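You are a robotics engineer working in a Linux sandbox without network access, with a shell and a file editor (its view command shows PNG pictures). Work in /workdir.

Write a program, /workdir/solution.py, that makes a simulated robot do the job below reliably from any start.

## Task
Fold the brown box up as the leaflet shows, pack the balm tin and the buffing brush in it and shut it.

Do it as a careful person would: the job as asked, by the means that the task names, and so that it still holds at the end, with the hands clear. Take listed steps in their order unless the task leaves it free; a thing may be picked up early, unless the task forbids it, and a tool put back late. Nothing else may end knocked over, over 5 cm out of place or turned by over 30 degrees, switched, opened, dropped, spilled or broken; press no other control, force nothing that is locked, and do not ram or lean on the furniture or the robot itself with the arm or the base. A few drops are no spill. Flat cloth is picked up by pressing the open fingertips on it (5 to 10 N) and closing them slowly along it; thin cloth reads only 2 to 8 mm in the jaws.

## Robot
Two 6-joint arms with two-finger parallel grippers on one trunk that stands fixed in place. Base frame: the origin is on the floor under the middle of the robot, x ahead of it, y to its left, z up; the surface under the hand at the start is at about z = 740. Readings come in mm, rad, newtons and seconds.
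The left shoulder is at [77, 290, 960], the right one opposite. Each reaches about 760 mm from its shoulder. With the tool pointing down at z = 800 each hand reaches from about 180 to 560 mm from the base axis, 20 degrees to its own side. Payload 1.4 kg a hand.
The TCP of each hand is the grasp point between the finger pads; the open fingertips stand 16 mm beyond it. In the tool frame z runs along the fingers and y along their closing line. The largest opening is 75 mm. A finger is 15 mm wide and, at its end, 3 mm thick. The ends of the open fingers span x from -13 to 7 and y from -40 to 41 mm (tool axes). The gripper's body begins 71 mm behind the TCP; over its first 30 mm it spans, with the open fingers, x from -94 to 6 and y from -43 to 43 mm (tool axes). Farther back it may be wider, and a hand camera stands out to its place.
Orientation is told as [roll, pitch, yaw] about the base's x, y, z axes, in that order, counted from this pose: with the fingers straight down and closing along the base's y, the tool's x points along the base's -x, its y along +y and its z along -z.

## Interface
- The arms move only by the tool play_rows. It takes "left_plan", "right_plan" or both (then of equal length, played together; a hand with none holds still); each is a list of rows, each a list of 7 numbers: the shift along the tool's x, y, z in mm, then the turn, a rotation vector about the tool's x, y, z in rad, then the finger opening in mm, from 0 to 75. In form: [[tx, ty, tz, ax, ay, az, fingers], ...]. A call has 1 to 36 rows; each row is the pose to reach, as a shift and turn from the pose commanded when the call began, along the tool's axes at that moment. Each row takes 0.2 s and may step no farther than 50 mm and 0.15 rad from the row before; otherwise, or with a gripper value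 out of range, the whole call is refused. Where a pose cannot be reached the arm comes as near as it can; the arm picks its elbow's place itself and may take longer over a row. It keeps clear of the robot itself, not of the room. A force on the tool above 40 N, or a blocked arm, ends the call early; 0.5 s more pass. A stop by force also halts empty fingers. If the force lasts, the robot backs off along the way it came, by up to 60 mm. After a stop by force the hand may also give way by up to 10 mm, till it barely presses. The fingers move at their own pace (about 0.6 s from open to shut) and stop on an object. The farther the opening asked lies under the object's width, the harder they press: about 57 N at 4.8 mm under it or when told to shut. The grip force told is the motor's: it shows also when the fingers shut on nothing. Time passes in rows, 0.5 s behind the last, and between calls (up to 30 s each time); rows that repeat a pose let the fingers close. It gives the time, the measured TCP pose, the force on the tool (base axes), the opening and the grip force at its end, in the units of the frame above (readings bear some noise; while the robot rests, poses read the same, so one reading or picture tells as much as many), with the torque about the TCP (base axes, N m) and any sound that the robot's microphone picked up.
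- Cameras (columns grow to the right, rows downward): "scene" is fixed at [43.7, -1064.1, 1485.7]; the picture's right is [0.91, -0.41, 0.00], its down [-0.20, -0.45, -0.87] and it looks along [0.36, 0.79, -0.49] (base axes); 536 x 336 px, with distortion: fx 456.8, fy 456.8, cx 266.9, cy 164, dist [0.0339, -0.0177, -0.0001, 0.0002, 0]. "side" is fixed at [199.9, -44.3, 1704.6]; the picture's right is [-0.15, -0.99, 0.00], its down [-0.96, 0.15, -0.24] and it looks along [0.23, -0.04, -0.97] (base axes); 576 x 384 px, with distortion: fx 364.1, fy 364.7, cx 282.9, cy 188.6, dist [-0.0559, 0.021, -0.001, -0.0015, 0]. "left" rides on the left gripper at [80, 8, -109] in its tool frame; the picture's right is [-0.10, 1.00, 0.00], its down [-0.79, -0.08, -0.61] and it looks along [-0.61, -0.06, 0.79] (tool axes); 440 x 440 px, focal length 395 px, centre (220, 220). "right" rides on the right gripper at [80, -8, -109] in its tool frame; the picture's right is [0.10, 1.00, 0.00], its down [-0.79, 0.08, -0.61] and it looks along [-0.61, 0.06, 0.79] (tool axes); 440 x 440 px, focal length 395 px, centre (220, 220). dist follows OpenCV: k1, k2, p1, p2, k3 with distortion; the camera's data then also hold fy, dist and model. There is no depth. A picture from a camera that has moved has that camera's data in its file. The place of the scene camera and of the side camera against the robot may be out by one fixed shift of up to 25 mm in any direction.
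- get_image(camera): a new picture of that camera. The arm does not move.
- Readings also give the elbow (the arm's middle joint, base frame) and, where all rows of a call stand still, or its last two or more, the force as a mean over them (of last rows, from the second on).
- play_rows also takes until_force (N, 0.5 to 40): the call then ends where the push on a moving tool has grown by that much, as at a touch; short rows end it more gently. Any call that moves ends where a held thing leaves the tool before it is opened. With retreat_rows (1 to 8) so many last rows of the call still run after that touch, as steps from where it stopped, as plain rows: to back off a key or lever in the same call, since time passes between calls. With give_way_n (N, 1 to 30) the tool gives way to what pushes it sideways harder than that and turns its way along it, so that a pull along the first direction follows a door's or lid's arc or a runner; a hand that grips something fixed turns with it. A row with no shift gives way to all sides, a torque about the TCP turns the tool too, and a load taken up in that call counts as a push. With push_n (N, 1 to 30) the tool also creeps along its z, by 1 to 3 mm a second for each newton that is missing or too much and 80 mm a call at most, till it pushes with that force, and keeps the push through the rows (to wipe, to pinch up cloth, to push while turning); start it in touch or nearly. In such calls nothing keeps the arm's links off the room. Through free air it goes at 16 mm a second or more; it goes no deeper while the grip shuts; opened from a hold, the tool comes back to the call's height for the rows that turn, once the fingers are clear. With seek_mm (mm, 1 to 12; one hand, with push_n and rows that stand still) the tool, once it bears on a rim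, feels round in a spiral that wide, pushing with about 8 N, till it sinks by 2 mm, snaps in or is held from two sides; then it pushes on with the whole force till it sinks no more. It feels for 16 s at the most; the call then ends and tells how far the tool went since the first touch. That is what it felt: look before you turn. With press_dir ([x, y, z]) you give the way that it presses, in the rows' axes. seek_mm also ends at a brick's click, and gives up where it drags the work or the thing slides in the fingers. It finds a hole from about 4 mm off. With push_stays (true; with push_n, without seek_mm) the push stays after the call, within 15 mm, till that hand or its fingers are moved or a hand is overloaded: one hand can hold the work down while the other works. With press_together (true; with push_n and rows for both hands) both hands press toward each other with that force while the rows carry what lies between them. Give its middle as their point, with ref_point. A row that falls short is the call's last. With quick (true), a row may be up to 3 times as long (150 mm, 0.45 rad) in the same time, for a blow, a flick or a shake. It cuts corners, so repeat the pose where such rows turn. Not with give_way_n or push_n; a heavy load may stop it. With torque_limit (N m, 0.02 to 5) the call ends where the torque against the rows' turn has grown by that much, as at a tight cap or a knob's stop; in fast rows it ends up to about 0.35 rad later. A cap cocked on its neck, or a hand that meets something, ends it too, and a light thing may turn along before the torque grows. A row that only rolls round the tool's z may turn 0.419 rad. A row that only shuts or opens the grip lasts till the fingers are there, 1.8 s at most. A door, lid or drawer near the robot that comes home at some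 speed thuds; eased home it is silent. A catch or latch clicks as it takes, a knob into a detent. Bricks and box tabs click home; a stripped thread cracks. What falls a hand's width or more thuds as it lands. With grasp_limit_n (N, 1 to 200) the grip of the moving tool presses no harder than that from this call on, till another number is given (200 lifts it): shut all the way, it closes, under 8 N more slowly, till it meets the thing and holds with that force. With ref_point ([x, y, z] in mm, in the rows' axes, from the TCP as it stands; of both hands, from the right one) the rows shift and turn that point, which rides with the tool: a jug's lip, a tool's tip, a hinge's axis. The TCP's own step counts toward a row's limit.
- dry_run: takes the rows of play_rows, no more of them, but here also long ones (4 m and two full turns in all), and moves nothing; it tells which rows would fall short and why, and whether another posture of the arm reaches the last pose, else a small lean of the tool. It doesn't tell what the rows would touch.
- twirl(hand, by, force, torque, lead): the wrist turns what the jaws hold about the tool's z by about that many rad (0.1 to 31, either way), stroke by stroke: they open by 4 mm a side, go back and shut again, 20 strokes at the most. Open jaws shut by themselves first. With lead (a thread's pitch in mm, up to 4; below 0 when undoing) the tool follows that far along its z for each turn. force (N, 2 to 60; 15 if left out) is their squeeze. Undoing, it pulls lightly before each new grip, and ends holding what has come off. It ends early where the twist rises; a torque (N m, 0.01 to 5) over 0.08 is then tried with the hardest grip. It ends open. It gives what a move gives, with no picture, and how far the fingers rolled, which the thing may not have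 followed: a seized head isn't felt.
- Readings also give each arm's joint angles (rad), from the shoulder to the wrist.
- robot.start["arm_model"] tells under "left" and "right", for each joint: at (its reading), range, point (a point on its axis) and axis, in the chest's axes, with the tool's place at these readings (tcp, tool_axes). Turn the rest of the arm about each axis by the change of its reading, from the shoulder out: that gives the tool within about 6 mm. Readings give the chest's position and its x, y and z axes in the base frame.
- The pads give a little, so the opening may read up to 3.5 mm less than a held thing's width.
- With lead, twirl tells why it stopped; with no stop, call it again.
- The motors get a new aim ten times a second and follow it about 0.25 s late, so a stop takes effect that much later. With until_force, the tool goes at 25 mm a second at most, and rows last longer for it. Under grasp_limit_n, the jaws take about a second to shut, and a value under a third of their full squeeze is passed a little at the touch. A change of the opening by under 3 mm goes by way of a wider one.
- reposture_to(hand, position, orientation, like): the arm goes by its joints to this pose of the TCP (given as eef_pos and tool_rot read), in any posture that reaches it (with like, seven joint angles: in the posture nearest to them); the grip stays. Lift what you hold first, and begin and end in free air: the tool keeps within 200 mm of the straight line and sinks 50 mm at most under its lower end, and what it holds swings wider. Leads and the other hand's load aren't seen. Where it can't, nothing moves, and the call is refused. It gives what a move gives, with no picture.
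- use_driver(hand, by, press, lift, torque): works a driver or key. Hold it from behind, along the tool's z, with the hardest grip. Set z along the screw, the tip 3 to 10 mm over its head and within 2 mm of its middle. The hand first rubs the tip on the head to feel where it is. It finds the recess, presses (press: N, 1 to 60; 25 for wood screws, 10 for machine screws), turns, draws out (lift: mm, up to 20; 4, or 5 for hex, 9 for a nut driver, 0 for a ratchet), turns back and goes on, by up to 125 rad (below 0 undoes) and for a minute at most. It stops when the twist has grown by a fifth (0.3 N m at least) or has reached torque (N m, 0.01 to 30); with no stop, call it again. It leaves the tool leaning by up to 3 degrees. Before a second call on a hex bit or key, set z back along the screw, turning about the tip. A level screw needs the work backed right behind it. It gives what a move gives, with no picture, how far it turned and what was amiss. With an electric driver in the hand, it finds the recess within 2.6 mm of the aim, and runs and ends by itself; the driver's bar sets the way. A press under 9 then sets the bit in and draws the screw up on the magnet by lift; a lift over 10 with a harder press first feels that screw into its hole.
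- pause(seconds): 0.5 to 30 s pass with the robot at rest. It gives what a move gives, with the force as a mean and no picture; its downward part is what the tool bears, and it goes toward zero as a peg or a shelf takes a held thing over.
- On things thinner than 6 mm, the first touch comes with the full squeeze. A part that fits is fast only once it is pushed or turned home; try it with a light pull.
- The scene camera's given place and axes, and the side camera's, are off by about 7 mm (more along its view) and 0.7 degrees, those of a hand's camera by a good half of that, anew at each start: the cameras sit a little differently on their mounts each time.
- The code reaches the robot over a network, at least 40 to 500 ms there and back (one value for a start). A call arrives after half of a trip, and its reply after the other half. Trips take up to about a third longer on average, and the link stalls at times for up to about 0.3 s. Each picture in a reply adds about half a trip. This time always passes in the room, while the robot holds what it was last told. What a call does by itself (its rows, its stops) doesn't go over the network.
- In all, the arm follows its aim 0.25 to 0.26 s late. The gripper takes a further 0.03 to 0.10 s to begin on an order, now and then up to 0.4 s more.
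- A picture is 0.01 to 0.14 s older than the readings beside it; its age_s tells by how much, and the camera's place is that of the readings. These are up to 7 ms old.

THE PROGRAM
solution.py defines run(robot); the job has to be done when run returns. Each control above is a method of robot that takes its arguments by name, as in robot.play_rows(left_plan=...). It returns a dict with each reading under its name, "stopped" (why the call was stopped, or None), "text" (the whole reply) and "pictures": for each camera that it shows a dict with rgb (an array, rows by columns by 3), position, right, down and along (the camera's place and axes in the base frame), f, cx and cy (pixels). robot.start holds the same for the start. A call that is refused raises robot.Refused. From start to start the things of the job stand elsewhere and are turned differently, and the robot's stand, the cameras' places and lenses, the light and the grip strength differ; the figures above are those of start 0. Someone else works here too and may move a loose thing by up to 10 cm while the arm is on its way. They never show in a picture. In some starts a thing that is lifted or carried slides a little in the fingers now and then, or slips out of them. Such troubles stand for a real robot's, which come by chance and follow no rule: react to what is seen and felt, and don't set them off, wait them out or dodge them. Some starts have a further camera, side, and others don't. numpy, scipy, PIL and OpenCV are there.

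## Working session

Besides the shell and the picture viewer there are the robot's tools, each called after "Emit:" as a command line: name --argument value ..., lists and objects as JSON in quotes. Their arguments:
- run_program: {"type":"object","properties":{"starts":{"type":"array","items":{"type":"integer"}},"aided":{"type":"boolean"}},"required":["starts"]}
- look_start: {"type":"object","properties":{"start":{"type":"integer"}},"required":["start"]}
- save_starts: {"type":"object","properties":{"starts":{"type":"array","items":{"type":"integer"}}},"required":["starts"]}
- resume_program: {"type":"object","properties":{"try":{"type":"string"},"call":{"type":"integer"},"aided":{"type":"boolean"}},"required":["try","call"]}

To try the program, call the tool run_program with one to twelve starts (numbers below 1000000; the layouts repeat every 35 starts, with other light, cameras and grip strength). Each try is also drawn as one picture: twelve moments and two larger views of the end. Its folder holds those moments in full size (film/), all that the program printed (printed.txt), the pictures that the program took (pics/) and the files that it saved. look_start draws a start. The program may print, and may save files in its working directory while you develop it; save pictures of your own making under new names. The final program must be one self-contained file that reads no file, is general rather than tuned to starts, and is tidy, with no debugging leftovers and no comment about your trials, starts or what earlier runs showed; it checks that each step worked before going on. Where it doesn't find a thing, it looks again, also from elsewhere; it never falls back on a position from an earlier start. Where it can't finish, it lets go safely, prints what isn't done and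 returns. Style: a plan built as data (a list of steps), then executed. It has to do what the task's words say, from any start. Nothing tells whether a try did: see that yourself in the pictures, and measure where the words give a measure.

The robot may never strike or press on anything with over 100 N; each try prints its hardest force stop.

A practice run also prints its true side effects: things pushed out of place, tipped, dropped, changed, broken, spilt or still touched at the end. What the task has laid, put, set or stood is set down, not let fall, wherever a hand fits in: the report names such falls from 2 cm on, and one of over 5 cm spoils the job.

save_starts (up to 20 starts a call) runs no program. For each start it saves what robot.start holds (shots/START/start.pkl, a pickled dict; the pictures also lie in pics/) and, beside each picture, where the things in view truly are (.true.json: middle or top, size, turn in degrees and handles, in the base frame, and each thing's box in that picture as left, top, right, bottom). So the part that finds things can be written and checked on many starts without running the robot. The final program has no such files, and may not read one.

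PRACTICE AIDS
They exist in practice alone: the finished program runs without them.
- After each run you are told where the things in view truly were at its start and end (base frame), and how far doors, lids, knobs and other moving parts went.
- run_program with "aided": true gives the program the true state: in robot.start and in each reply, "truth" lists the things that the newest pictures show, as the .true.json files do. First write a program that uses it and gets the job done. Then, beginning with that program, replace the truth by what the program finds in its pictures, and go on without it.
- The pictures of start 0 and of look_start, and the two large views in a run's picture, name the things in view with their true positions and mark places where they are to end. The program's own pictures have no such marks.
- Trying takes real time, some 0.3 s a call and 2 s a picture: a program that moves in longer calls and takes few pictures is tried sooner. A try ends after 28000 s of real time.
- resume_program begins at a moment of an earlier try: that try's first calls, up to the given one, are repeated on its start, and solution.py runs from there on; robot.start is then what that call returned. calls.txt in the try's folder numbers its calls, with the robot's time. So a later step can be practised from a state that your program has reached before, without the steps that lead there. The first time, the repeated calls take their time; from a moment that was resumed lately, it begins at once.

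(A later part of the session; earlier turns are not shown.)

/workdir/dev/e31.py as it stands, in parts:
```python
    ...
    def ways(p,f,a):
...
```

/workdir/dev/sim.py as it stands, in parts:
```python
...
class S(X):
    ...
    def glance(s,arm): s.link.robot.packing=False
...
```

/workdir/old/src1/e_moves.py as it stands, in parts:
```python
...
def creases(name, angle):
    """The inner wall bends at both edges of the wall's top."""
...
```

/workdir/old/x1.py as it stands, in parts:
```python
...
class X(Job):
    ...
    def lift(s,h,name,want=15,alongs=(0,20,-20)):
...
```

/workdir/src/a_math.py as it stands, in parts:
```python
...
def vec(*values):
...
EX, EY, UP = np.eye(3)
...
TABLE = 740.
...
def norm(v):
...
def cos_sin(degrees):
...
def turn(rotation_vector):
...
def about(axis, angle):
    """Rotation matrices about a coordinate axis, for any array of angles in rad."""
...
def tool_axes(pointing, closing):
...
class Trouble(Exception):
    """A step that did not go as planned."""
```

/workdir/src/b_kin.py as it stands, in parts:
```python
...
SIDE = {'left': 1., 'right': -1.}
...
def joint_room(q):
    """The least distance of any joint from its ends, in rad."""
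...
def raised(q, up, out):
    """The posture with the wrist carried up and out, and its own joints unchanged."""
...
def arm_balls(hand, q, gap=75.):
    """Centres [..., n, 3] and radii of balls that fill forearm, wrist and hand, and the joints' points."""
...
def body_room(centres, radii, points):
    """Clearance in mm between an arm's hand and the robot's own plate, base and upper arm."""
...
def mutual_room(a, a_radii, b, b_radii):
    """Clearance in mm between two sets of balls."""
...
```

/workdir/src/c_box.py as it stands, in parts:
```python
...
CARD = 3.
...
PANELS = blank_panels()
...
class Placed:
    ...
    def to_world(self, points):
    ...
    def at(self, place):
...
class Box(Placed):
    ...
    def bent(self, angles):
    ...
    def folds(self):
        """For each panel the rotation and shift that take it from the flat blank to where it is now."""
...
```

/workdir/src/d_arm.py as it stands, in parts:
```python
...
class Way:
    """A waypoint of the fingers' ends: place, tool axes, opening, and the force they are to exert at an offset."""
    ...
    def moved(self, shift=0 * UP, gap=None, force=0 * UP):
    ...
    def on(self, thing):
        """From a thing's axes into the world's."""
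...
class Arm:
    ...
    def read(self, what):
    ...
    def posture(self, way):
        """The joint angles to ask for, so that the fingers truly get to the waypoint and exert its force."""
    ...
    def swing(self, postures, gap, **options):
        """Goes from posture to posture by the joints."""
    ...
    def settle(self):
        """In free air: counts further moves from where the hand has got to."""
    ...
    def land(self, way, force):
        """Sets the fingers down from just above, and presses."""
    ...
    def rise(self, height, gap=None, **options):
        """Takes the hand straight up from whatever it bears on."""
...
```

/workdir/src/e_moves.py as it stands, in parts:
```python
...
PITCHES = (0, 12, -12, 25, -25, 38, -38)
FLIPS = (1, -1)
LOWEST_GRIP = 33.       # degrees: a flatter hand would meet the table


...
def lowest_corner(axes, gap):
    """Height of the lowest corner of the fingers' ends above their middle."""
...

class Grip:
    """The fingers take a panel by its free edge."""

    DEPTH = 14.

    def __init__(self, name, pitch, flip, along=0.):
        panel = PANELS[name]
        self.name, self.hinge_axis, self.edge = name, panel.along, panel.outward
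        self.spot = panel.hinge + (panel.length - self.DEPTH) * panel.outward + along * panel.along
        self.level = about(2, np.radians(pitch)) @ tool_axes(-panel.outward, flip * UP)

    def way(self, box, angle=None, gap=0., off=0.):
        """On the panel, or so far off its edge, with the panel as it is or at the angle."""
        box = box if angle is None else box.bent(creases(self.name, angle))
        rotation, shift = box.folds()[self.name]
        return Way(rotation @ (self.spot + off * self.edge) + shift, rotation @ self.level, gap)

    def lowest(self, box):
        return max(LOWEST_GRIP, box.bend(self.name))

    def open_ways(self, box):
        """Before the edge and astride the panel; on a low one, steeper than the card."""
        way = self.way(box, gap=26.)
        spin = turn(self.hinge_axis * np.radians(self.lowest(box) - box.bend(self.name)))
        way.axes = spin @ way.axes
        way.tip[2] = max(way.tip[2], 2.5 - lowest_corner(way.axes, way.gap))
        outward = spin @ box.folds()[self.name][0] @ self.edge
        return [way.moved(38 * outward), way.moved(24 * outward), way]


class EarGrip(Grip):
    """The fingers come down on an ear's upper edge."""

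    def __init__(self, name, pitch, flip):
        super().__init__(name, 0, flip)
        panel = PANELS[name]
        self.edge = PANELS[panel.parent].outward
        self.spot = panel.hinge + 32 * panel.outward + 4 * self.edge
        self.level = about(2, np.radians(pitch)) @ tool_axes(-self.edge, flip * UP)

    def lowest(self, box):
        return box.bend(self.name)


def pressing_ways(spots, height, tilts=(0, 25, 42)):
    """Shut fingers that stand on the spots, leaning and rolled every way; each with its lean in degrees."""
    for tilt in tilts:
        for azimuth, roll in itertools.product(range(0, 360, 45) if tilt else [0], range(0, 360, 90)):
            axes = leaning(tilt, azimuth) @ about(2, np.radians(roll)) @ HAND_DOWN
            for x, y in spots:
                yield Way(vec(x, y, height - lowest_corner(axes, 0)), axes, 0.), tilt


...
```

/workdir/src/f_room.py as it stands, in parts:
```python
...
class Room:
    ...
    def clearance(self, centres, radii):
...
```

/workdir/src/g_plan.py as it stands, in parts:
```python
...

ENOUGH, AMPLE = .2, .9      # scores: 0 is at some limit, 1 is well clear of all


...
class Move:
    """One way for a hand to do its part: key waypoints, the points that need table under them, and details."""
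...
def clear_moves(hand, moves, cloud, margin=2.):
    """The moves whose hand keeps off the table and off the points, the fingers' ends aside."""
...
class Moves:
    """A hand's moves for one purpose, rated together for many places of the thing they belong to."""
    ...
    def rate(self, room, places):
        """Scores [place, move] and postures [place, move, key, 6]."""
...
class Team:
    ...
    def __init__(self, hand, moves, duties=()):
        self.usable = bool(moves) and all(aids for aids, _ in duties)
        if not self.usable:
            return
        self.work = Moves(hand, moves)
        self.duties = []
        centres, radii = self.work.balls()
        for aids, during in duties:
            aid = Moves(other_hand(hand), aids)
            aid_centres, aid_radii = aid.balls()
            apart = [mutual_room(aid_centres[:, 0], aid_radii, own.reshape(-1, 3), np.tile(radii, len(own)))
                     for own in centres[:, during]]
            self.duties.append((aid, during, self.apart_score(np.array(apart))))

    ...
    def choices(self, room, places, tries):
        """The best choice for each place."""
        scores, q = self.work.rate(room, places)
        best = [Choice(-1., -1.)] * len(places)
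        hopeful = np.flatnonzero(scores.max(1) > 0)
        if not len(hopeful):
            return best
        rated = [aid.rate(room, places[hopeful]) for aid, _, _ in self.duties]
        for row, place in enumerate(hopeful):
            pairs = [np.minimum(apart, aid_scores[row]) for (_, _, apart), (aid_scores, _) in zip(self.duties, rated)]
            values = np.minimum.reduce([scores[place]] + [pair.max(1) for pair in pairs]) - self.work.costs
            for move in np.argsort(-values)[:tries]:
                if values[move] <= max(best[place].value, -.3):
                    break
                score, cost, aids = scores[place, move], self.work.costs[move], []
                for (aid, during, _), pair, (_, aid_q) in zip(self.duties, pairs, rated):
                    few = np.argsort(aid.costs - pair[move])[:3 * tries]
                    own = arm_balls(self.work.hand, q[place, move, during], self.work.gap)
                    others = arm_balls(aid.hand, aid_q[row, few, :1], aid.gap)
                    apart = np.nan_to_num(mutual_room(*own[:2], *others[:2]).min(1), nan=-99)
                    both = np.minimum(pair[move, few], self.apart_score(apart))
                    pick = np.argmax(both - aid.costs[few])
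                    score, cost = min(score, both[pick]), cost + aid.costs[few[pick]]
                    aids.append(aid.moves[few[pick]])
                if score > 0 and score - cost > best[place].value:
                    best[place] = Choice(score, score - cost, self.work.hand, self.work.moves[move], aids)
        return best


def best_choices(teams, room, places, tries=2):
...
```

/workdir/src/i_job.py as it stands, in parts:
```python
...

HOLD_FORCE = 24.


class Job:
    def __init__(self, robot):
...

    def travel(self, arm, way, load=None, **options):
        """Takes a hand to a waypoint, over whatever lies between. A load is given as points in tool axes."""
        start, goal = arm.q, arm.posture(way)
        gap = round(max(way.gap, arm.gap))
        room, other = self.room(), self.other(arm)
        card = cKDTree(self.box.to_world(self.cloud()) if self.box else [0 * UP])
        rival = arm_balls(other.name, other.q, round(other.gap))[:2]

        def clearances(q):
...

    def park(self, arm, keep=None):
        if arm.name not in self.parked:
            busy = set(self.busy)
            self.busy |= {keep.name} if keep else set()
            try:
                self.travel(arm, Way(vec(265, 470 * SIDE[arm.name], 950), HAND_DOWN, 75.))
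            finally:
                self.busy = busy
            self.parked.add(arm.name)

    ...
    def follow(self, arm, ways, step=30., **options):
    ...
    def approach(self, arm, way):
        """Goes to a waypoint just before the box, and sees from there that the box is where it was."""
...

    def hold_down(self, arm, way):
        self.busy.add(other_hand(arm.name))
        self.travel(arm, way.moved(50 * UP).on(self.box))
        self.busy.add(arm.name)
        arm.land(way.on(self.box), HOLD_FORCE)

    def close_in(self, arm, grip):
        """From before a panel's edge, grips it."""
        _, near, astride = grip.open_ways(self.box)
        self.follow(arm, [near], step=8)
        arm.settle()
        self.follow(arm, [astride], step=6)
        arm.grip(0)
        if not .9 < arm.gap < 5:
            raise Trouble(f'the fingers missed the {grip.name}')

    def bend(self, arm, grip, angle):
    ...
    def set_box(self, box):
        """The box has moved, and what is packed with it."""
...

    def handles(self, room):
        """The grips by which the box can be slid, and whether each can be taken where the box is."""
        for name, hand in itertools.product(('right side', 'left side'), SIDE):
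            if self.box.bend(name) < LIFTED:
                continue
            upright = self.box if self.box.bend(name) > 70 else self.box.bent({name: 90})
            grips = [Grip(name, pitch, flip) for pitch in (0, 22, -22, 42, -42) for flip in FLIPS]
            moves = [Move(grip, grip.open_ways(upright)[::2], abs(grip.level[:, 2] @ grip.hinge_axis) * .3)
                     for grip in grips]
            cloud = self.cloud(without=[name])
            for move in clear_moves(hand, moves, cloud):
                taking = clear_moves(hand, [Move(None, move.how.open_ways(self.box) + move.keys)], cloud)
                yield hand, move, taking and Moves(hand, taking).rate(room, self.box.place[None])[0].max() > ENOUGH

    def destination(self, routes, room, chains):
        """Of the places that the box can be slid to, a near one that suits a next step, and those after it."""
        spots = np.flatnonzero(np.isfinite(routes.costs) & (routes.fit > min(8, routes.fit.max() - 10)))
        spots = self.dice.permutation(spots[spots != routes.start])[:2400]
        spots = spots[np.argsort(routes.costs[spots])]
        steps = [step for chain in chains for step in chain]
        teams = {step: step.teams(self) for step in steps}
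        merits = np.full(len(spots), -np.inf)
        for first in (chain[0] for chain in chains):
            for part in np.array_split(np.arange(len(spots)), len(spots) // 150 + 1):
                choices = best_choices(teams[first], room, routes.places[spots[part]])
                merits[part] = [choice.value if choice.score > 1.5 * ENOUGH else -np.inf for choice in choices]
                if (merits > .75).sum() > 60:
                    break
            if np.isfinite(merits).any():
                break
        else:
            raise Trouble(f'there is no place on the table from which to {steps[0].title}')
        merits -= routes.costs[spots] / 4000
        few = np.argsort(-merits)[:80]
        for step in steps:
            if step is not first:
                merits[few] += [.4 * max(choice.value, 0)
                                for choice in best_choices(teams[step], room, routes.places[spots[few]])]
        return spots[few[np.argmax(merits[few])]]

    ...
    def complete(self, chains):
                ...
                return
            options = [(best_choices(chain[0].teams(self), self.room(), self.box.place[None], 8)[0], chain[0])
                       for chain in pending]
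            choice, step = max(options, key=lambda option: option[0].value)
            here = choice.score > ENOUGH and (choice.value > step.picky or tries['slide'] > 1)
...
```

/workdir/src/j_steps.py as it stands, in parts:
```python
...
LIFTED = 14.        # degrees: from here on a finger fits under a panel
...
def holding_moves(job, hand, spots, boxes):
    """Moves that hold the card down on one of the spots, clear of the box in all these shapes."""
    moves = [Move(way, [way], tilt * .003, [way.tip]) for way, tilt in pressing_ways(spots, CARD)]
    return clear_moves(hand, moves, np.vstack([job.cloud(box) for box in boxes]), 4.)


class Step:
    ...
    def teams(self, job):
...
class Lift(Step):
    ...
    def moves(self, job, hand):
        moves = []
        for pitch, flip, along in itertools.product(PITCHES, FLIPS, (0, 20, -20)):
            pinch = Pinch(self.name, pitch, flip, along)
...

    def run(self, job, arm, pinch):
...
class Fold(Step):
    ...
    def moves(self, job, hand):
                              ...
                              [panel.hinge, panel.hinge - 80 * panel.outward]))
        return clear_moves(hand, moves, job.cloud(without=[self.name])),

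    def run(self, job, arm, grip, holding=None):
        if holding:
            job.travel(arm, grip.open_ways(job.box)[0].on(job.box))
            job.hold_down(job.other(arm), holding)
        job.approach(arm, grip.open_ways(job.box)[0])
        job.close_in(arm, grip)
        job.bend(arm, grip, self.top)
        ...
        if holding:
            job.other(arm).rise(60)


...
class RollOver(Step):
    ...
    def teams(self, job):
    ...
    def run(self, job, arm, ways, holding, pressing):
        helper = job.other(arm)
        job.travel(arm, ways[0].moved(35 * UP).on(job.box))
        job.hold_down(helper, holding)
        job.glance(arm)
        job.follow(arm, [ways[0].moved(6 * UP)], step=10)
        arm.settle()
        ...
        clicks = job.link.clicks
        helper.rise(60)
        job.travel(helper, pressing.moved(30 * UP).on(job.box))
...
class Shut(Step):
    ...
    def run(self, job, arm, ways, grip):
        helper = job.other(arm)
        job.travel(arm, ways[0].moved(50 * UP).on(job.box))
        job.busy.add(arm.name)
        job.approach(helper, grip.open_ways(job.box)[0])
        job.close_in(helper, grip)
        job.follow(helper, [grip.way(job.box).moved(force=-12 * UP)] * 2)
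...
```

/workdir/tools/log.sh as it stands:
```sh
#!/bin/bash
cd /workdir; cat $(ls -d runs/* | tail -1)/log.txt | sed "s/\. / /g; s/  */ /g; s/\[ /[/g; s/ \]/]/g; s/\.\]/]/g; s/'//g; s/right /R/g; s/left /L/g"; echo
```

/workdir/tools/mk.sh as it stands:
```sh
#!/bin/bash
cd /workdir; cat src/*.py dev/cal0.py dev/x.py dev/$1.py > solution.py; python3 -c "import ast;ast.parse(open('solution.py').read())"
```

```bash
cd /workdir && python3 - <<'E'
s=open('src/e_moves.py').read()
s=s.replace("""LOWEST_GRIP = 33.       # degrees: a flatter hand would meet the table
""","""SLOPES = (35, 46, 57)   # degrees, of a hand that takes a low panel; a flatter one would meet the table
""")
old=s[s.index("    def __init__(self, name, pitch, flip, along=0.):\n        panel = PANELS[name]\n        self.name, self.hinge_axis"):s.index("class EarGrip")]
new='''    def __init__(self, name, pitch, flip, along=0., slope=0.):
        panel = PANELS[name]
        self.name, self.hinge_axis, self.edge, self.slope = name, panel.along, panel.outward, slope
        self.spot = panel.hinge + (panel.length - self.DEPTH) * panel.outward + along * panel.along
        self.level = about(2, np.radians(pitch)) @ tool_axes(-panel.outward, flip * UP)
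        self.cost = abs(pitch) * .006 + abs(along) * .004 + max(slope - SLOPES[0], 0) * .008

    def way(self, box, angle=None, gap=0., off=0.):
        """On the panel, or so far off its edge, with the panel as it is or at the angle."""
        box = box if angle is None else box.bent(creases(self.name, angle))
        rotation, shift = box.folds()[self.name]
        return Way(rotation @ (self.spot + off * self.edge) + shift, rotation @ self.level, gap)

    def lowest(self, box):
        return max(self.slope, box.bend(self.name))

    def open_ways(self, box):
        """Before the edge and astride the panel; on a low one, steeper than the card."""
        slant = self.lowest(box) - box.bend(self.name)
        way = self.way(box, gap=round(26. + slant / 5))
        spin = turn(self.hinge_axis * np.radians(slant))
        way.axes = spin @ way.axes
        way.tip[2] = max(way.tip[2], 2.5 - lowest_corner(way.axes, way.gap))
        outward = spin @ box.folds()[self.name][0] @ self.edge
        return [way.moved(38 * outward), way.moved(24 * outward), way]

    def closing_ways(self, box):
        """As the fingers shut they turn a low panel into their own slope, and follow it there."""
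        astride, shut = self.open_ways(box)[-1], self.way(box, self.lowest(box))
        return [astride.moved(share * (shut.tip - astride.tip), gap)
                for share, gap in ((0, 19), (.1, 14), (.35, 10), (.65, 6), (.9, 0), (1, 0), (1, 0), (1, 0))]


def edge_grips(box, name, pitches, alongs):
    slopes = [0] + [slope for slope in SLOPES if slope > box.bend(name)]
    return [Grip(name, *how) for how in itertools.product(pitches, FLIPS, alongs, slopes[-len(SLOPES):])]


'''
s=s.replace(old,new)
s=s.replace("""        self.level = about(2, np.radians(pitch)) @ tool_axes(-self.edge, flip * UP)

    def lowest(self, box):
        return box.bend(self.name)
""","""        self.level = about(2, np.radians(pitch)) @ tool_axes(-self.edge, flip * UP)
""")
s=s.replace("""        super().__init__(name, 0, flip)
""","""        super().__init__(name, 0, flip, slope=-90.)
""")
open('src/e_moves.py','w').write(s)

s=open('src/i_job.py').read()
s=s.replace("""        arm.grip(0)
        if not .9 < arm.gap < 5:""","""        self.follow(arm, grip.closing_ways(self.box))
        if not .9 < arm.gap < 5:""")
old=s[s.index("    def handles(self, room):"):s.index("    def destination(")]
new='''    def handles(self, room):
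        """The grips by which the box can be slid, each with the way to take it where the box is, if there is one."""
        for name, hand in itertools.product(('right side', 'left side'), SIDE):
            if self.box.bend(name) < LIFTED:
                continue
            upright = self.box if self.box.bend(name) > 70 else self.box.bent({name: 90})
            cloud = self.cloud(without=[name])
            for pitch in (0, 22, -22, 42, -42):
                grips = edge_grips(self.box, name, [pitch], [0])
                for alike in grips[:len(grips) // 2], grips[len(grips) // 2:]:
                    keys = alike[0].open_ways(upright)[::2]
                    takes = [move.how for move in clear_moves(
                        hand, [Move(grip, grip.open_ways(self.box) + keys) for grip in alike], cloud)
                        if Moves(hand, [move]).rate(room, self.box.place[None])[0].max() > ENOUGH]
                    for move in clear_moves(hand, [Move((takes + alike)[0], keys, abs(pitch) * .005)], cloud):
                        yield hand, move, bool(takes)

'''
s=s.replace(old,new)
open('src/i_job.py','w').write(s)

s=open('src/j_steps.py').read()
old=s[s.index("        moves = []\n        for pitch, flip, along in itertools.product(PITCHES, FLIPS, (0, 18, -18)):"):s.index("        return clear_moves(hand, moves, job.cloud(without=[self.name])),\n\n    def run(self, job, arm, grip, holding=None)")]
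new='''        moves = [Move(grip, self.keys(job.box, grip), grip.cost, [panel.hinge, panel.hinge - 80 * panel.outward])
                 for grip in edge_grips(job.box, self.name, PITCHES, (0, 18, -18))]
'''
s=s.replace(old,new)
open('src/j_steps.py','w').write(s)
E
tools/mk.sh e47 && python3 dev/sim.py 0 -v | cut -c1-150 | head -70
```

```text
lift the right side off the table left score [1.   0.76] call 1
  look t20 c0 [ 440. -101.] -148 22 0 | 0 0 0 0 | 0 0 0 | 0 0 | 0 0 0
lift the left side off the table left score [1.   0.76] call 10
  look t37 c1 [ 440. -101.] -148 22 22 | 0 0 0 0 | 0 0 0 | 0 0 | 0 0 0
fold the right side left score [1.   0.52] call 19
  look t61 c2 [ 440. -101.] -148 90 22 | 0 0 0 0 | 0 0 0 | 0 0 | 0 0 0
slide right right side to [ 440. -201.] 92 goal [ 440. -201.] 92 cost 900 of 1018
  look t85 c5 [ 440. -201.] 92 90 22 | 0 0 0 0 | 0 0 0 | 0 0 | 0 0 0
fold the left side right score [1.   0.93] call 36
  look t111 c5 [ 440. -201.] 92 90 90 | 0 0 0 0 | 0 0 0 | 0 0 | 0 0 0
slide right left side to [ 440. -226.] 12 goal [ 440. -226.] 12 cost 734 of 1052
  look t123 c12 [ 440. -226.] 12 90 90 | 0 0 0 0 | 0 0 0 | 0 0 | 0 0 0
fold the right front ear right score [1. 1.] call 52
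  look t164 c14 [ 440. -226.] 12 90 90 | 88 0 0 0 | 0 0 0 | 0 0 | 0 0 0
fold the left front ear right score [1. 1.] call 68
  look t207 c16 [ 440. -226.] 12 90 90 | 88 88 0 0 | 0 0 0 | 0 0 | 0 0 0
fold the right back ear right score [1.   0.92] call 84
  look t250 c17 [ 440. -226.] 12 90 90 | 88 88 96 0 | 0 0 0 | 0 0 | 0 0 0
fold the left back ear right score [1.   0.92] call 100
  look t292 c18 [ 440. -226.] 12 90 90 | 88 88 96 96 | 0 0 0 | 0 0 | 0 0 0
lift the inner wall off the table right score [1.   0.96] call 116
  look t314 c18 [ 440. -226.] 12 90 90 | 88 88 96 96 | 0 11 11 | 0 0 | 0 0 0
slide right left side to [ 415. -251.] -38 goal [ 415. -251.] -38 cost 702 of 1076
  look t329 c20 [ 415. -251.] -38 90 90 | 88 88 96 96 | 0 11 11 | 0 0 | 0 0 0
roll the front wall over till its tabs click right score [0.56 0.3 ] call 132
  look t377 c21 [ 415. -251.] -38 90 90 | 88 88 96 96 | 89 81 98 | 0 0 | 0 0 0
lift the left wing off the table right score [1.  0.9] call 152
  look t402 c22 [ 415. -251.] -38 90 90 | 88 88 96 96 | 89 81 98 | 0 0 | 0 22 0
fold the left wing right score [0.96 0.73] call 161
  look t429 c22 [ 415. -251.] -38 90 90 | 88 88 96 96 | 89 81 98 | 0 0 | 0 90 0
lift the right wing off the table right score [0.7  0.46] call 170
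  look t447 c22 [ 415. -251.] -38 90 90 | 88 88 96 96 | 89 81 98 | 0 0 | 22 90 0
slide right right side to [ 465. -201.] 42 goal [ 465. -201.] 42 cost 835 of 2005
  look t462 c26 [ 465. -201.] 42 90 90 | 88 88 96 96 | 89 81 98 | 0 0 | 22 90 0
fold the right wing left score [1.   0.75] call 187
  look t492 c26 [ 465. -201.] 42 90 90 | 88 88 96 96 | 89 81 98 | 0 0 | 90 90 0
slide right left side to [ 515. -326.] 32 goal [ 515. -326.] 32 cost 700 of 2068
  look t509 c29 [ 515. -326.] 32 90 90 | 88 88 96 96 | 89 81 98 | 0 0 | 90 90 0
lift the flap off the table right score [1. 1.] call 204
  look t527 c29 [ 515. -326.] 32 90 90 | 88 88 96 96 | 89 81 98 | 0 0 | 90 90 22
fold the flap right score [1.   0.93] call 213
  look t553 c30 [ 515. -326.] 32 90 90 | 88 88 96 96 | 89 81 98 | 0 0 | 90 90 83
press the flap's crease left score [1. 1.] call 223
  look t589 c31 [ 515. -326.] 32 90 90 | 88 88 96 96 | 89 81 98 | 0 0 | 90 90 103
slide right left side to [ 440. -151.] -168 goal [ 440. -151.] -168 cost 1150 of 2490
  look t616 c34 [ 440. -151.] -168 90 90 | 88 88 96 96 | 89 81 98 | 0 0 | 90 90 103
raise the lid and the back wall right score [1.   0.92] call 242
  look t657 c34 [ 440. -151.] -168 90 90 | 88 88 96 96 | 89 81 98 | 41 0 | 90 90 103
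While about to pack the brush: there is no place on the table from which to pack the brush.
  look t660 c36 [ 440. -151.] -168 90 90 | 88 88 96 96 | 89 81 98 | 41 0 | 90 90 103
While about to pack the brush: there is no place on the table from which to pack the brush.
While letting go, a place is out of the left arm's reach.
  look t661 c38 [ 440. -151.] -168 90 90 | 88 88 96 96 | 89 81 98 | 41 0 | 90 90 103
While about to pack the brush: there is no place on the table from which to pack the brush.
While letting go, a place is out of the left arm's reach.
  look t663 c40 [ 440. -151.] -168 90 90 | 88 88 96 96 | 89 81 98 | 41 0 | 90 90 103
While about to pack the brush: there is no place on the table from which to pack the brush.
While letting go, a place is out of the left arm's reach.
  look t664 c42 [ 440. -151.] -168 90 90 | 88 88 96 96 | 89 81 98 | 41 0 | 90 90 103
While about to pack the brush: there is no place on the table from which to pack the brush.
While letting go, a place is out of the left arm's reach.
  look t665 c44 [ 440. -151.] -168 90 90 | 88 88 96 96 | 89 81 98 | 41 0 | 90 90 103
While about to pack the brush: there is no place on the table from which to pack the brush.
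While letting go, a place is out of the left arm's reach.
  look t666 c46 [ 440. -151.] -168 90 90 | 88 88 96 96 | 89 81 98 | 41 0 | 90 90 103
While about to pack the brush: there is no place on the table from which to pack the brush.
While letting go, a place is out of the left arm's reach.
  look t667 c48 [ 440. -151.] -168 90 90 | 88 88 96 96 | 89 81 98 | 41 0 | 90 90 103
While about to pack the brush: there is no place on the table from which to pack the brush.
While letting go, a place is out of the left arm's reach.
```

Emit:
run_program --starts '[0]' --aided true

```text
start 0: the program ran to its end; ended at 321 s after 128 calls; force stops 0; side effects: none; picture: runs/058_start0/film.png
truly, at the start (base frame, mm): brown box middle [440.0, -101.0, 741.0], turned -148.0 degrees; balm tin middle [366.0, 123.0, 752.0], turned 37.0 degrees; brown box inside top [441.0, -103.0, 743.0], turned -148.0 degrees; buffing brush middle [637.0, 54.0, 754.0], turned 19.0 degrees; brown box right side middle [344.0, -161.0, 741.0], turned to 0.0 degrees (shut 90.0, open 0.0); brown box right front ear middle [294.0, -81.0, 741.0], turned to -0.0 degrees (shut 90.0, open 0.0); brown box inner wall middle [364.0, 19.0, 741.0], turned to 0.0 degrees (shut 90.0, open 0.0); brown box wall top middle [377.0, -1.0, 741.0], turned to -0.0 degrees (shut 90.0, open 0.0); brown box right back ear middle [394.0, -240.0, 741.0], turned to 0.0 degrees (shut 90.0, open 0.0); brown box front wall middle [391.0, -22.0, 741.0], turned to -0.0 degrees (shut 90.0, open 0.0); brown box left front ear middle [485.0, 39.0, 741.0], turned to -0.0 degrees (shut 90.0, open 0.0); brown box back wall middle [490.0, -180.0, 741.0], turned to -0.0 degrees (shut 90.0, open 0.0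); brown box right lid wing middle [450.0, -312.0, 741.0], turned to 0.0 degrees (shut 90.0, open 0.0); brown box lid middle [536.0, -255.0, 741.0], turned to 0.0 degrees (shut 90.0, open 0.0); brown box left side middle [536.0, -41.0, 741.0], turned to 0.0 degrees (shut 90.0, open 0.0); brown box left back ear middle [585.0, -120.0, 741.0], turned to 0.0 degrees (shut 90.0, open 0.0)
truly, at the end (base frame, mm): brown box middle [431.0, -144.0, 742.0], turned -135.0 degrees; balm tin middle [366.0, 123.0, 752.0], turned 37.0 degrees; brown box inside top [432.0, -145.0, 743.0], turned -135.0 degrees; buffing brush middle [646.0, 60.0, 754.0], turned 23.0 degrees; buckle tab middle [380.0, -666.0, 755.0], turned -90.0 degrees; strap rest middle [380.0, -668.0, 746.0], turned -90.0 degrees; brown box right lid wing middle [487.0, -347.0, 742.0], turned to 0.4 degrees (shut 90.0, open 0.0); brown box right side middle [365.0, -210.0, 763.0], turned to 85.6 degrees (shut 90.0, open 0.0); brown box right back ear middle [428.0, -240.0, 765.0], turned to 94.9 degrees (shut 90.0, open 0.0); brown box right front ear middle [294.0, -146.0, 763.0], turned to -11.4 degrees (shut 90.0, open 0.0); brown box back wall middle [496.0, -210.0, 742.0], turned to -0.0 degrees (shut 90.0, open 0.0); brown box lid middle [558.0, -273.0, 742.0], turned to 0.0 degrees (shut 90.0, open 0.0); brown box lid flap middle [617.0, -332.0, 741.0], turned to 0.0 degrees (shut 90.0, open 0.0)
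truly, parts that move: brown box right side turns from 90 (shut) to 0 (open) degrees: 0 at the start, 0 to 147.5 on the way, 85.6 at the end; brown box right front ear turns from 90 (shut) to 0 (open) degrees: -0 at the start, -26.8 to -0 on the way, -11.4 at the end; brown box inner wall turns from 90 (shut) to 0 (open) degrees: 0 at the start, 0 to 0 on the way, -0 at the end; brown box wall top turns from 90 (shut) to 0 (open) degrees: -0 at the start, -0 to 0.8 on the way, 0.8 at the end; brown box right back ear turns from 90 (shut) to 0 (open) degrees: 0 at the start, -27.2 to 159.5 on the way, 94.9 at the end; brown box front wall turns from 90 (shut) to 0 (open) degrees: -0 at the start, -0.1 to 0.4 on the way, 0 at the end; brown box left front ear turns from 90 (shut) to 0 (open) degrees: -0 at the start, -17.9 to 0.3 on the way, -5.7 at the end; brown box back wall turns from 90 (shut) to 0 (open) degrees: -0 at the start, -0.4 to 0.2 on the way, -0 at the end
ERR
```

```bash
cd /workdir && tools/log.sh | cut -c1-200
```

```text
 look t0 c0 [440 -101] -148 0 0 | 0 0 0 0 | 0 0 0 | 0 0 | 0 0 0 tl 0 ck 0
lift the Rside off the table Lscore [1 0.76] call 3
 look t34 c0 [451 -92] -149 19 0 | 0 0 0 0 | 0 0 0 | 0 0 | 0 0 0 tl 0 ck 0
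fold the Rside Lscore [1 0.6] call 15
While about to fold the Rside: the fingers missed the Rside.
 look t55 c1 [471 -81] -151 16 0 | 0 0 0 0 | 0 0 0 | 0 0 | 0 0 0 tl 0 ck 0
fold the Rside Lscore [1 0.6] call 24
While about to fold the Rside: the fingers missed the Rside.
 look t76 c2 [491 -72] -154 17 0 | 0 0 0 0 | 0 0 0 | 0 0 | 0 0 0 tl 0 ck 0
fold the Rside Lscore [1 0.68] call 33
 look t112 c2 [487 -95] -157 87 0 | 0 0 -12 0 | 0 0 0 | 0 0 | 0 0 0 tl 0 ck 0
slide RRside to [412 -145] -137 goal [412 -145] -137 cost 683 of 2054
 look t136 c4 [418 -141] -138 86 0 | -12 0 -12 0 | 0 0 0 | 0 0 | 0 0 0 tl 0 ck 0
lift the Lside off the table Rscore [1 1] call 55
 look t165 c4 [416 -144] -137 86 22 | -11 0 -12 0 | 0 0 0 | 0 0 | 0 0 0 tl 0 ck 0
fold the Lside Lscore [1 0.68] call 67
 look t200 c5 [430 -146] -136 86 90 | -11 0 -12 0 | 0 0 0 | 0 0 | 0 0 0 tl 0 ck 0
fold the Rback ear Rscore [1 0.92] call 79
 look t253 c8 [431 -144] -135 86 90 | -11 0 95 0 | 0 0 0 | 0 0 | 0 0 0 tl 0 ck 0
fold the Lfront ear Rscore [0.57 0.44] call 98
While about to fold the Lfront ear: there is no free way for the Lhand.
 look t266 c10 [431 -144] -135 86 90 | -11 0 95 0 | 0 0 0 | 0 0 | 0 0 0 tl 0 ck 0
fold the Lfront ear Rscore [0.57 0.44] call 104
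While about to fold the Lfront ear: there is no free way for the Lhand.
 look t280 c12 [431 -144] -135 86 90 | -11 0 95 0 | 0 0 0 | 0 0 | 0 0 0 tl 0 ck 0
fold the Lfront ear Rscore [0.57 0.44] call 110
While about to fold the Lfront ear: there is no free way for the Lhand.
 look t293 c14 [431 -144] -135 86 90 | -11 0 95 0 | 0 0 0 | 0 0 | 0 0 0 tl 0 ck 0
fold the Lfront ear Rscore [0.57 0.44] call 116
While about to fold the Lfront ear: there is no free way for the Lhand.
 look t306 c16 [431 -144] -135 86 90 | -11 0 95 0 | 0 0 0 | 0 0 | 0 0 0 tl 0 ck 0
fold the Lfront ear Rscore [0.57 0.44] call 122
While about to fold the Lfront ear: there is no free way for the Lhand.
 look t320 c18 [431 -144] -135 86 90 | -11 0 95 0 | 0 0 0 | 0 0 | 0 0 0 tl 0 ck 0
Trouble(it did not manage to fold the Lfront ear) [(run, 1639), (main, 1645), (complete, 1190)] []
```

View /workdir/runs/058_start0/film.png

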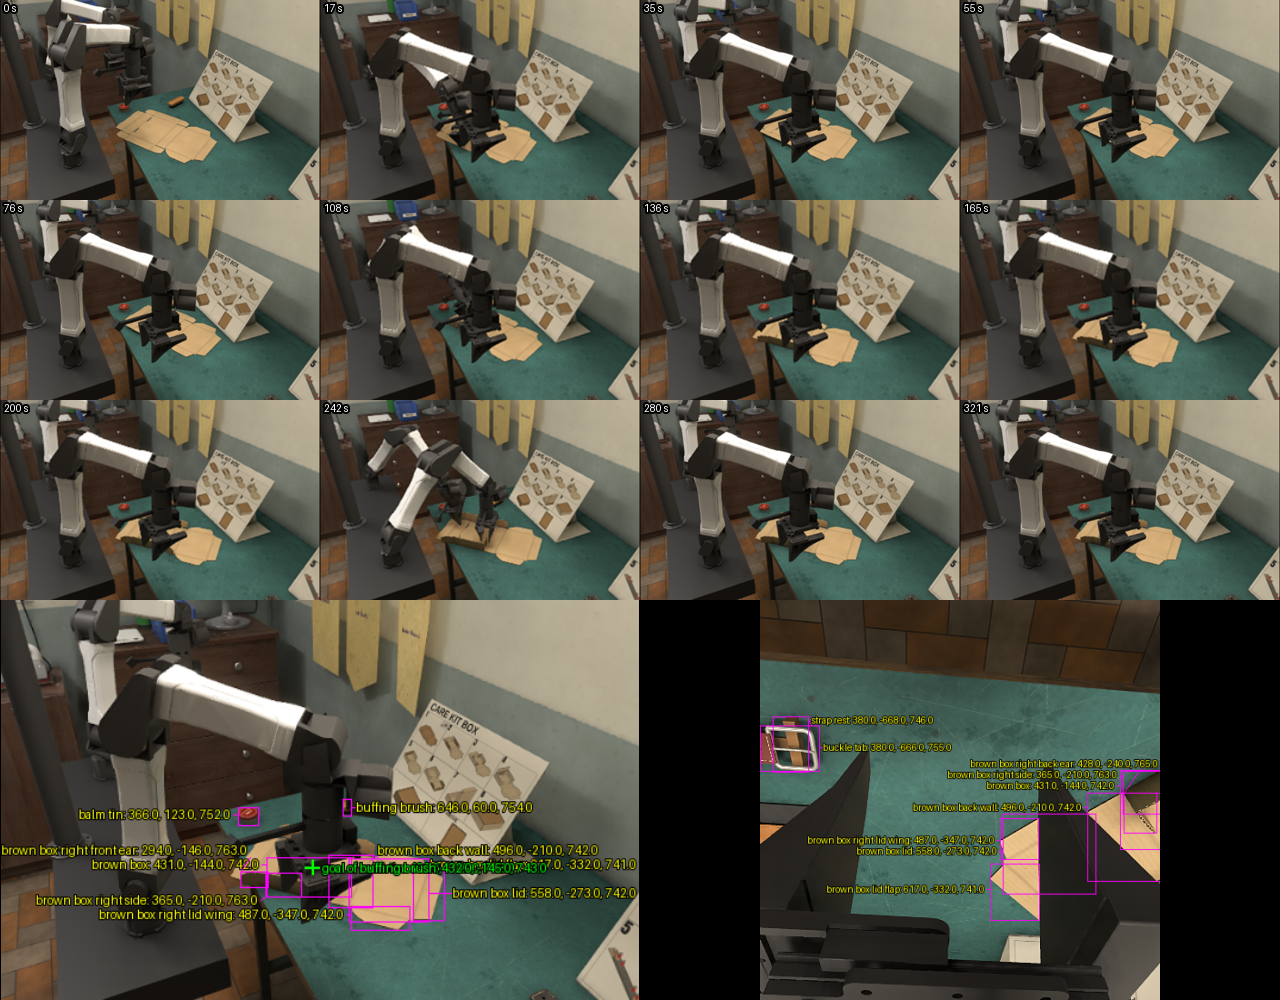

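```bash
cd /workdir && python3 - <<'E'
s=open('src/e_moves.py').read()
old=s[s.index("class Grip:"):s.index("def pressing_ways")]
new='''class Grip:
    """The fingers take a panel by its free edge. On a low panel they come in steeper, and turn it as they shut."""

    DEPTH = 14.

    def __init__(self, name, pitch, flip, along=0., slope=0.):
        panel = PANELS[name]
        self.name, self.hinge_axis, self.edge, self.slope = name, panel.along, panel.outward, slope
        self.spot = panel.hinge + (panel.length - self.DEPTH) * panel.outward + along * panel.along
        self.level = about(2, np.radians(pitch)) @ tool_axes(-panel.outward, flip * UP)
        self.cost = abs(pitch) * .006 + abs(along) * .004 + max(slope - SLOPES[0], 0) * .012
        self.deeper = max(panel.length - self.DEPTH - 17 / cos_sin(slope)[1], 0) if slope else 0.

    def way(self, box, angle=None, gap=0., off=0.):
        """On the panel, or so far off its edge, with the panel as it is or at the angle."""
        box = box if angle is None else box.bent(creases(self.name, angle))
        rotation, shift = box.folds()[self.name]
        return Way(rotation @ (self.spot + (off or -self.deeper) * self.edge) + shift, rotation @ self.level, gap)

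    def lowest(self, box):
        return max(self.slope, box.bend(self.name)) if self.slope else box.bend(self.name)

    def open_ways(self, box):
        """Before the edge, and astride the panel."""
        slant = self.lowest(box) - box.bend(self.name)
        way = self.way(box, gap=round(26. + slant / 8), off=-slant / 12)
        spin = turn(self.hinge_axis * np.radians(slant))
        way.axes = spin @ way.axes
        way.tip[2] = max(way.tip[2], 2 - lowest_corner(way.axes, way.gap))
        outward = spin @ box.folds()[self.name][0] @ self.edge
        return [way.moved(38 * outward), way.moved(24 * outward), way]


def edge_grips(box, name, pitches, alongs):
    slopes = [0] + [slope for slope in SLOPES if slope > box.bend(name) + 1]
    return [Grip(name, *how) for how in itertools.product(pitches, FLIPS, alongs, slopes[-len(SLOPES):])]


class EarGrip(Grip):
    """The fingers come down on an ear's upper edge."""

    def __init__(self, name, pitch, flip):
        super().__init__(name, pitch, flip)
        panel = PANELS[name]
        self.edge = PANELS[panel.parent].outward
        self.spot = panel.hinge + 32 * panel.outward + 4 * self.edge
        self.level = about(2, np.radians(pitch)) @ tool_axes(-self.edge, flip * UP)


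'''
s=s.replace(old,new)
open('src/e_moves.py','w').write(s)

s=open('src/i_job.py').read()
s=s.replace("""        self.follow(arm, grip.closing_ways(self.box))
        if not .9 < arm.gap < 5:
            raise Trouble(f'the fingers missed the {grip.name}')
""","""        arm.grip(0, 4)
        if not .9 < arm.gap < 5:
            raise Trouble(f'the fingers missed the {grip.name}')
        drawn = self.box.axes @ (astride.tip - grip.way(self.box, grip.lowest(self.box)).tip)
        self.set_box(self.box.at(self.box.place + drawn * vec(1, 1, 0)))
""")
old=s[s.index("    def travel(self"):s.index("    def park(self")]
new='''    def free_path(self, arm, goal, gap, other_q, load=None):
        """Postures that lead a hand to the goal over whatever lies between. A load is given as points in tool axes."""
        start, room, other = arm.q, self.room(), self.other(arm)
        gap = round(max(gap, arm.gap))
        card = cKDTree(self.box.to_world(self.cloud()) if self.box else [0 * UP])
        rival = arm_balls(other.name, other_q, round(other.gap))[:2]

        def clearances(q):
            centres, radii, points = arm_balls(arm.name, q, gap)
            body, tips = body_room(centres, radii, points), centres[:, -1]
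            if load is not None:
                tcp, axes = chain(arm.name, q)[:2]
                centres = np.concatenate([centres, tcp[:, None] + load @ np.swapaxes(axes, 1, 2)], 1)
                radii = np.r_[radii, np.full(len(load), 3.)]
            things = np.minimum(np.minimum(card.query(centres)[0] - 2, centres[..., 2] - TABLE) - radii,
                                room.clearance(centres, radii)[:, None]).min(1)
            return np.c_[things, body, mutual_room(centres, radii, *rival)], tips

        ends, end_tips = clearances(np.array([start, goal]))
        lifts = sorted(itertools.product((0, 30, 60, 100, 150, 210), (0, 50, 100, -50, -100)),
                       key=lambda lift: lift[0] + 1.5 * abs(lift[1]))
        for up, out in lifts if ends[1, 2] > 0 else ():
            high = [raised(start, up, out), raised(goal, up, out)]
            for vias in (high[:1], high[1:], high) if up or out else ([],):
                postures = [start, *vias, goal]
                if vias and joint_room(np.array(vias)).min() < 0:
                    continue
                found, tips = clearances(np.vstack([np.linspace(a, b, int(np.abs(b - a).max() / .05) + 2)
                                                    for a, b in zip(postures, postures[1:])]))
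                away = norm(tips[:, None] - end_tips)[..., None]
                if (found >= np.minimum((ends - 3 + away * vec(.2, 0, .06)).min(1), vec(22, 0, 14))).all():
                    return postures
        return None

    def travel(self, arm, way, load=None, **options):
        other = self.other(arm)
        postures = self.free_path(arm, arm.posture(way), way.gap, other.q, load)
        if postures:
            self.parked.discard(arm.name)
            arm.swing(postures, way.gap, **options)
            arm.settle()
        elif other.name in self.busy | self.parked:
            raise Trouble(f'there is no free way for the {arm.name} hand')
        else:
            self.park(other, keep=arm)
            self.travel(arm, way, load, **options)

    def bring_both(self, arm, way, other_way):
        """Takes both hands to waypoints at the box, in an order that leaves the second a free way."""
        turns = [(arm, way.on(self.box)), (self.other(arm), other_way.on(self.box))]
        self.park(turns[1][0])
        if not self.free_path(turns[1][0], turns[1][0].posture(turns[1][1]), other_way.gap, arm.posture(turns[0][1])):
            self.park(arm)
            turns.reverse()
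        for hand, goal in turns:
            self.travel(hand, goal)
            self.busy.add(hand.name)

'''
s=s.replace(old,new)
old=s[s.index("    def hold_down("):s.index("    def close_in(")]
new='''    def approach_holding(self, arm, way, holding):
        """As approach, while the other hand holds the card down."""
        self.bring_both(arm, way, holding.moved(HOVER * UP))
        self.other(arm).land(holding.on(self.box), HOLD_FORCE)
        self.glance(arm)

'''
s=s.replace(old,new).replace("HOLD_FORCE = 24.\n","HOLD_FORCE = 24.\n")
s=s.replace("""            options = [(best_choices(chain[0].teams(self), self.room(), self.box.place[None], 8)[0], chain[0])
                       for chain in pending]
""","""            options = [(best_choices(chain[0].teams(self), self.room(), self.box.place[None], 8)[0], chain[0])
                       for chain in pending]
""")
open('src/i_job.py','w').write(s)

s=open('src/j_steps.py').read()
s=s.replace("""    moves = [Move(way, [way], tilt * .003, [way.tip]) for way, tilt in pressing_ways(spots, CARD)]""",
"""    moves = [Move(way, [way, way.moved(HOVER * UP)], tilt * .003, [way.tip])
             for way, tilt in pressing_ways(spots, CARD)]""")
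s=s.replace("""            job.travel(arm, grip.open_ways(job.box)[0].on(job.box))
            job.hold_down(job.other(arm), holding)
        job.approach(arm, grip.open_ways(job.box)[0])
""","""            job.approach_holding(arm, grip.open_ways(job.box)[0], holding)
        else:
            job.approach(arm, grip.open_ways(job.box)[0])
""")
s=s.replace("""        job.travel(arm, ways[0].moved(35 * UP).on(job.box))
        job.hold_down(helper, holding)
        job.glance(arm)
""","""        job.approach_holding(arm, ways[0].moved(35 * UP), holding)
""")
s=s.replace("""        job.travel(arm, ways[0].moved(35 * UP).on(job.box))
        job.hold_down(job.other(arm), holding)
        job.glance(arm)
""","""        job.approach_holding(arm, ways[0].moved(35 * UP), holding)
""")
s=s.replace("""        job.travel(arm, grip.open_ways(job.box)[0].on(job.box))
        job.hold_down(job.other(arm), holding)
        job.glance(arm)
""","""        job.approach_holding(arm, grip.open_ways(job.box)[0], holding)
""")
s=s.replace("""        job.travel(arm, ways[0].moved(50 * UP).on(job.box))
        job.busy.add(arm.name)
        job.approach(helper, grip.open_ways(job.box)[0])
""","""        job.bring_both(arm, ways[0].moved(50 * UP), grip.open_ways(job.box)[0])
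        job.glance(helper)
""")
s=s.replace("job.other(arm).rise(60)","job.other(arm).rise(HOVER)").replace("helper.rise(60)","helper.rise(HOVER)")
open('src/j_steps.py','w').write(s)

s=open('src/g_plan.py').read()
s=s.replace("""ENOUGH, AMPLE = .2, .9      # scores: 0 is at some limit, 1 is well clear of all
""","""ENOUGH = .2     # of scores: 0 is at some limit, 1 is well clear of all
HOVER = 50.     # from this height a hand comes down to hold the card
""")
s=s.replace("""            apart = [mutual_room(aid_centres[:, 0], aid_radii, own.reshape(-1, 3), np.tile(radii, len(own)))
                     for own in centres[:, during]]
""","""            apart = [np.minimum(mutual_room(aid_centres[:, 0], aid_radii, own.reshape(-1, 3), np.tile(radii, len(own))),
                                mutual_room(aid_centres[:, -1, None], aid_radii, own[[0, -1]], radii).min(1))
                     for own in centres[:, during]]
""")
s=s.replace("""                    others = arm_balls(aid.hand, aid_q[row, few, :1], aid.gap)
                    apart = np.nan_to_num(mutual_room(*own[:2], *others[:2]).min(1), nan=-99)
""","""                    others = arm_balls(aid.hand, aid_q[row, few][:, [0, -1], None], aid.gap)
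                    apart = np.nan_to_num(mutual_room(*own[:2], *others[:2]), nan=-99)
                    apart = np.minimum(apart[:, 0].min(1), apart[:, 1, [0, -1]].min(1))
""")
open('src/g_plan.py','w').write(s)
E
tools/mk.sh e47 && python3 dev/sim.py 0 -v | cut -c1-150 | head -60 | grep -v look
```

```text
lift the right side off the table left score [1.   0.76] call 1
lift the left side off the table left score [1.   0.76] call 10
fold the right side left score [1.   0.51] call 19
slide right right side to [ 428. -133.] 102 goal [ 428. -133.] 102 cost 854 of 1064
fold the left side right score [1.   0.93] call 36
slide right left side to [ 429. -235.] 12 goal [ 429. -235.] 12 cost 875 of 1079
fold the right front ear right score [1. 1.] call 52
fold the left front ear right score [1. 1.] call 67
fold the right back ear right score [1.   0.92] call 82
fold the left back ear right score [1.   0.92] call 97
lift the inner wall off the table right score [1.   0.96] call 112
slide right left side to [ 404. -235.] -38 goal [ 404. -235.] -38 cost 700 of 1097
slide right left side to [ 404. -260.] -38 goal [ 404. -260.] -38 cost 525 of 1097
roll the front wall over till its tabs click right score [0.34 0.04] call 135
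lift the left wing off the table right score [1.  0.9] call 156
fold the left wing right score [1.   0.77] call 165
lift the right wing off the table right score [1.   0.76] call 174
slide right right side to [ 453. -260.] 32 goal [ 528. -310.] 92 cost 1500 of 2093
fold the right wing left score [0.65 0.24] call 191
lift the flap off the table right score [0.67 0.63] call 201
fold the flap right score [0.56 0.15] call 210
press the flap's crease left score [0.89 0.89] call 220
slide right left side to [ 404. -225.] -128 goal [ 404. -225.] -128 cost 975 of 2455
raise the lid and the back wall right score [1.   0.92] call 239
While about to pack the brush: there is no place on the table from which to pack the brush.
While about to pack the brush: there is no place on the table from which to pack the brush.
While letting go, a place is out of the left arm's reach.
While about to pack the brush: there is no place on the table from which to pack the brush.
While letting go, a place is out of the left arm's reach.
While about to pack the brush: there is no place on the table from which to pack the brush.
While letting go, a place is out of the left arm's reach.
While about to pack the brush: there is no place on the table from which to pack the brush.
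```

```bash
cd /workdir && sed -n 94,100p runs/058_start0/calls.txt
```

```text
94 245.8 s play_rows
95 250.3 s play_rows
96 252.8 s play_rows
97 253.0 s get_image
98 253.3 s get_image
99 258.7 s play_rows
100 260.9 s play_rows
```

Emit:
resume_program --try "058_start0" --call 96 --aided true

```text
start 0: the program ran to its end; ended at 389 s after 58 calls; force stops 5, the hardest at 48 N; side effects: none; picture: runs/059_start0/film.png
truly, at the start (base frame, mm): brown box middle [440.0, -101.0, 741.0], turned -148.0 degrees; balm tin middle [366.0, 123.0, 752.0], turned 37.0 degrees; brown box inside top [441.0, -103.0, 743.0], turned -148.0 degrees; buffing brush middle [637.0, 54.0, 754.0], turned 19.0 degrees; brown box right side middle [344.0, -161.0, 741.0], turned to 0.0 degrees (shut 90.0, open 0.0); brown box right front ear middle [294.0, -81.0, 741.0], turned to -0.0 degrees (shut 90.0, open 0.0); brown box inner wall middle [364.0, 19.0, 741.0], turned to 0.0 degrees (shut 90.0, open 0.0); brown box wall top middle [377.0, -1.0, 741.0], turned to -0.0 degrees (shut 90.0, open 0.0); brown box right back ear middle [394.0, -240.0, 741.0], turned to 0.0 degrees (shut 90.0, open 0.0); brown box front wall middle [391.0, -22.0, 741.0], turned to -0.0 degrees (shut 90.0, open 0.0); brown box left front ear middle [485.0, 39.0, 741.0], turned to -0.0 degrees (shut 90.0, open 0.0); brown box back wall middle [490.0, -180.0, 741.0], turned to -0.0 degrees (shut 90.0, open 0.0); brown box right lid wing middle [450.0, -312.0, 741.0], turned to 0.0 degrees (shut 90.0, open 0.0); brown box lid middle [536.0, -255.0, 741.0], turned to 0.0 degrees (shut 90.0, open 0.0); brown box left side middle [536.0, -41.0, 741.0], turned to 0.0 degrees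 (shut 90.0, open 0.0); brown box left back ear middle [585.0, -120.0, 741.0], turned to 0.0 degrees (shut 90.0, open 0.0)
truly, at the end (base frame, mm): brown box middle [473.0, -124.0, 741.0], turned -133.0 degrees; balm tin middle [366.0, 123.0, 752.0], turned 37.0 degrees; brown box inside top [475.0, -125.0, 743.0], turned -133.0 degrees; buffing brush middle [646.0, 60.0, 754.0], turned 23.0 degrees; buckle tab middle [380.0, -666.0, 755.0], turned -90.0 degrees; strap rest middle [380.0, -668.0, 746.0], turned -90.0 degrees; brown box right side middle [410.0, -192.0, 763.0], turned to 85.5 degrees (shut 90.0, open 0.0); brown box right lid wing middle [538.0, -325.0, 742.0], turned to 0.4 degrees (shut 90.0, open 0.0); brown box right back ear middle [475.0, -220.0, 765.0], turned to 94.4 degrees (shut 90.0, open 0.0); brown box right front ear middle [337.0, -132.0, 762.0], turned to -11.3 degrees (shut 90.0, open 0.0)
truly, parts that move: brown box right side turns from 90 (shut) to 0 (open) degrees: 0 at the start, 0 to 147.5 on the way, 85.5 at the end; brown box right front ear turns from 90 (shut) to 0 (open) degrees: -0 at the start, -26.8 to -0 on the way, -11.3 at the end; brown box inner wall turns from 90 (shut) to 0 (open) degrees: 0 at the start, 0 to 1.9 on the way, 1.3 at the end; brown box wall top turns from 90 (shut) to 0 (open) degrees: -0 at the start, -0 to 2.4 on the way, 0.4 at the end; brown box right back ear turns from 90 (shut) to 0 (open) degrees: 0 at the start, -27.2 to 159.5 on the way, 94.4 at the end; brown box front wall turns from 90 (shut) to 0 (open) degrees: -0 at the start, -5 to 0.6 on the way, 0 at the end; brown box left front ear turns from 90 (shut) to 0 (open) degrees: -0 at the start, -27.9 to 0.3 on the way,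 -9.1 at the end; brown box back wall turns from 90 (shut) to 0 (open) degrees: -0 at the start, -0.4 to 0.2 on the way, 0 at the end
ERR
```

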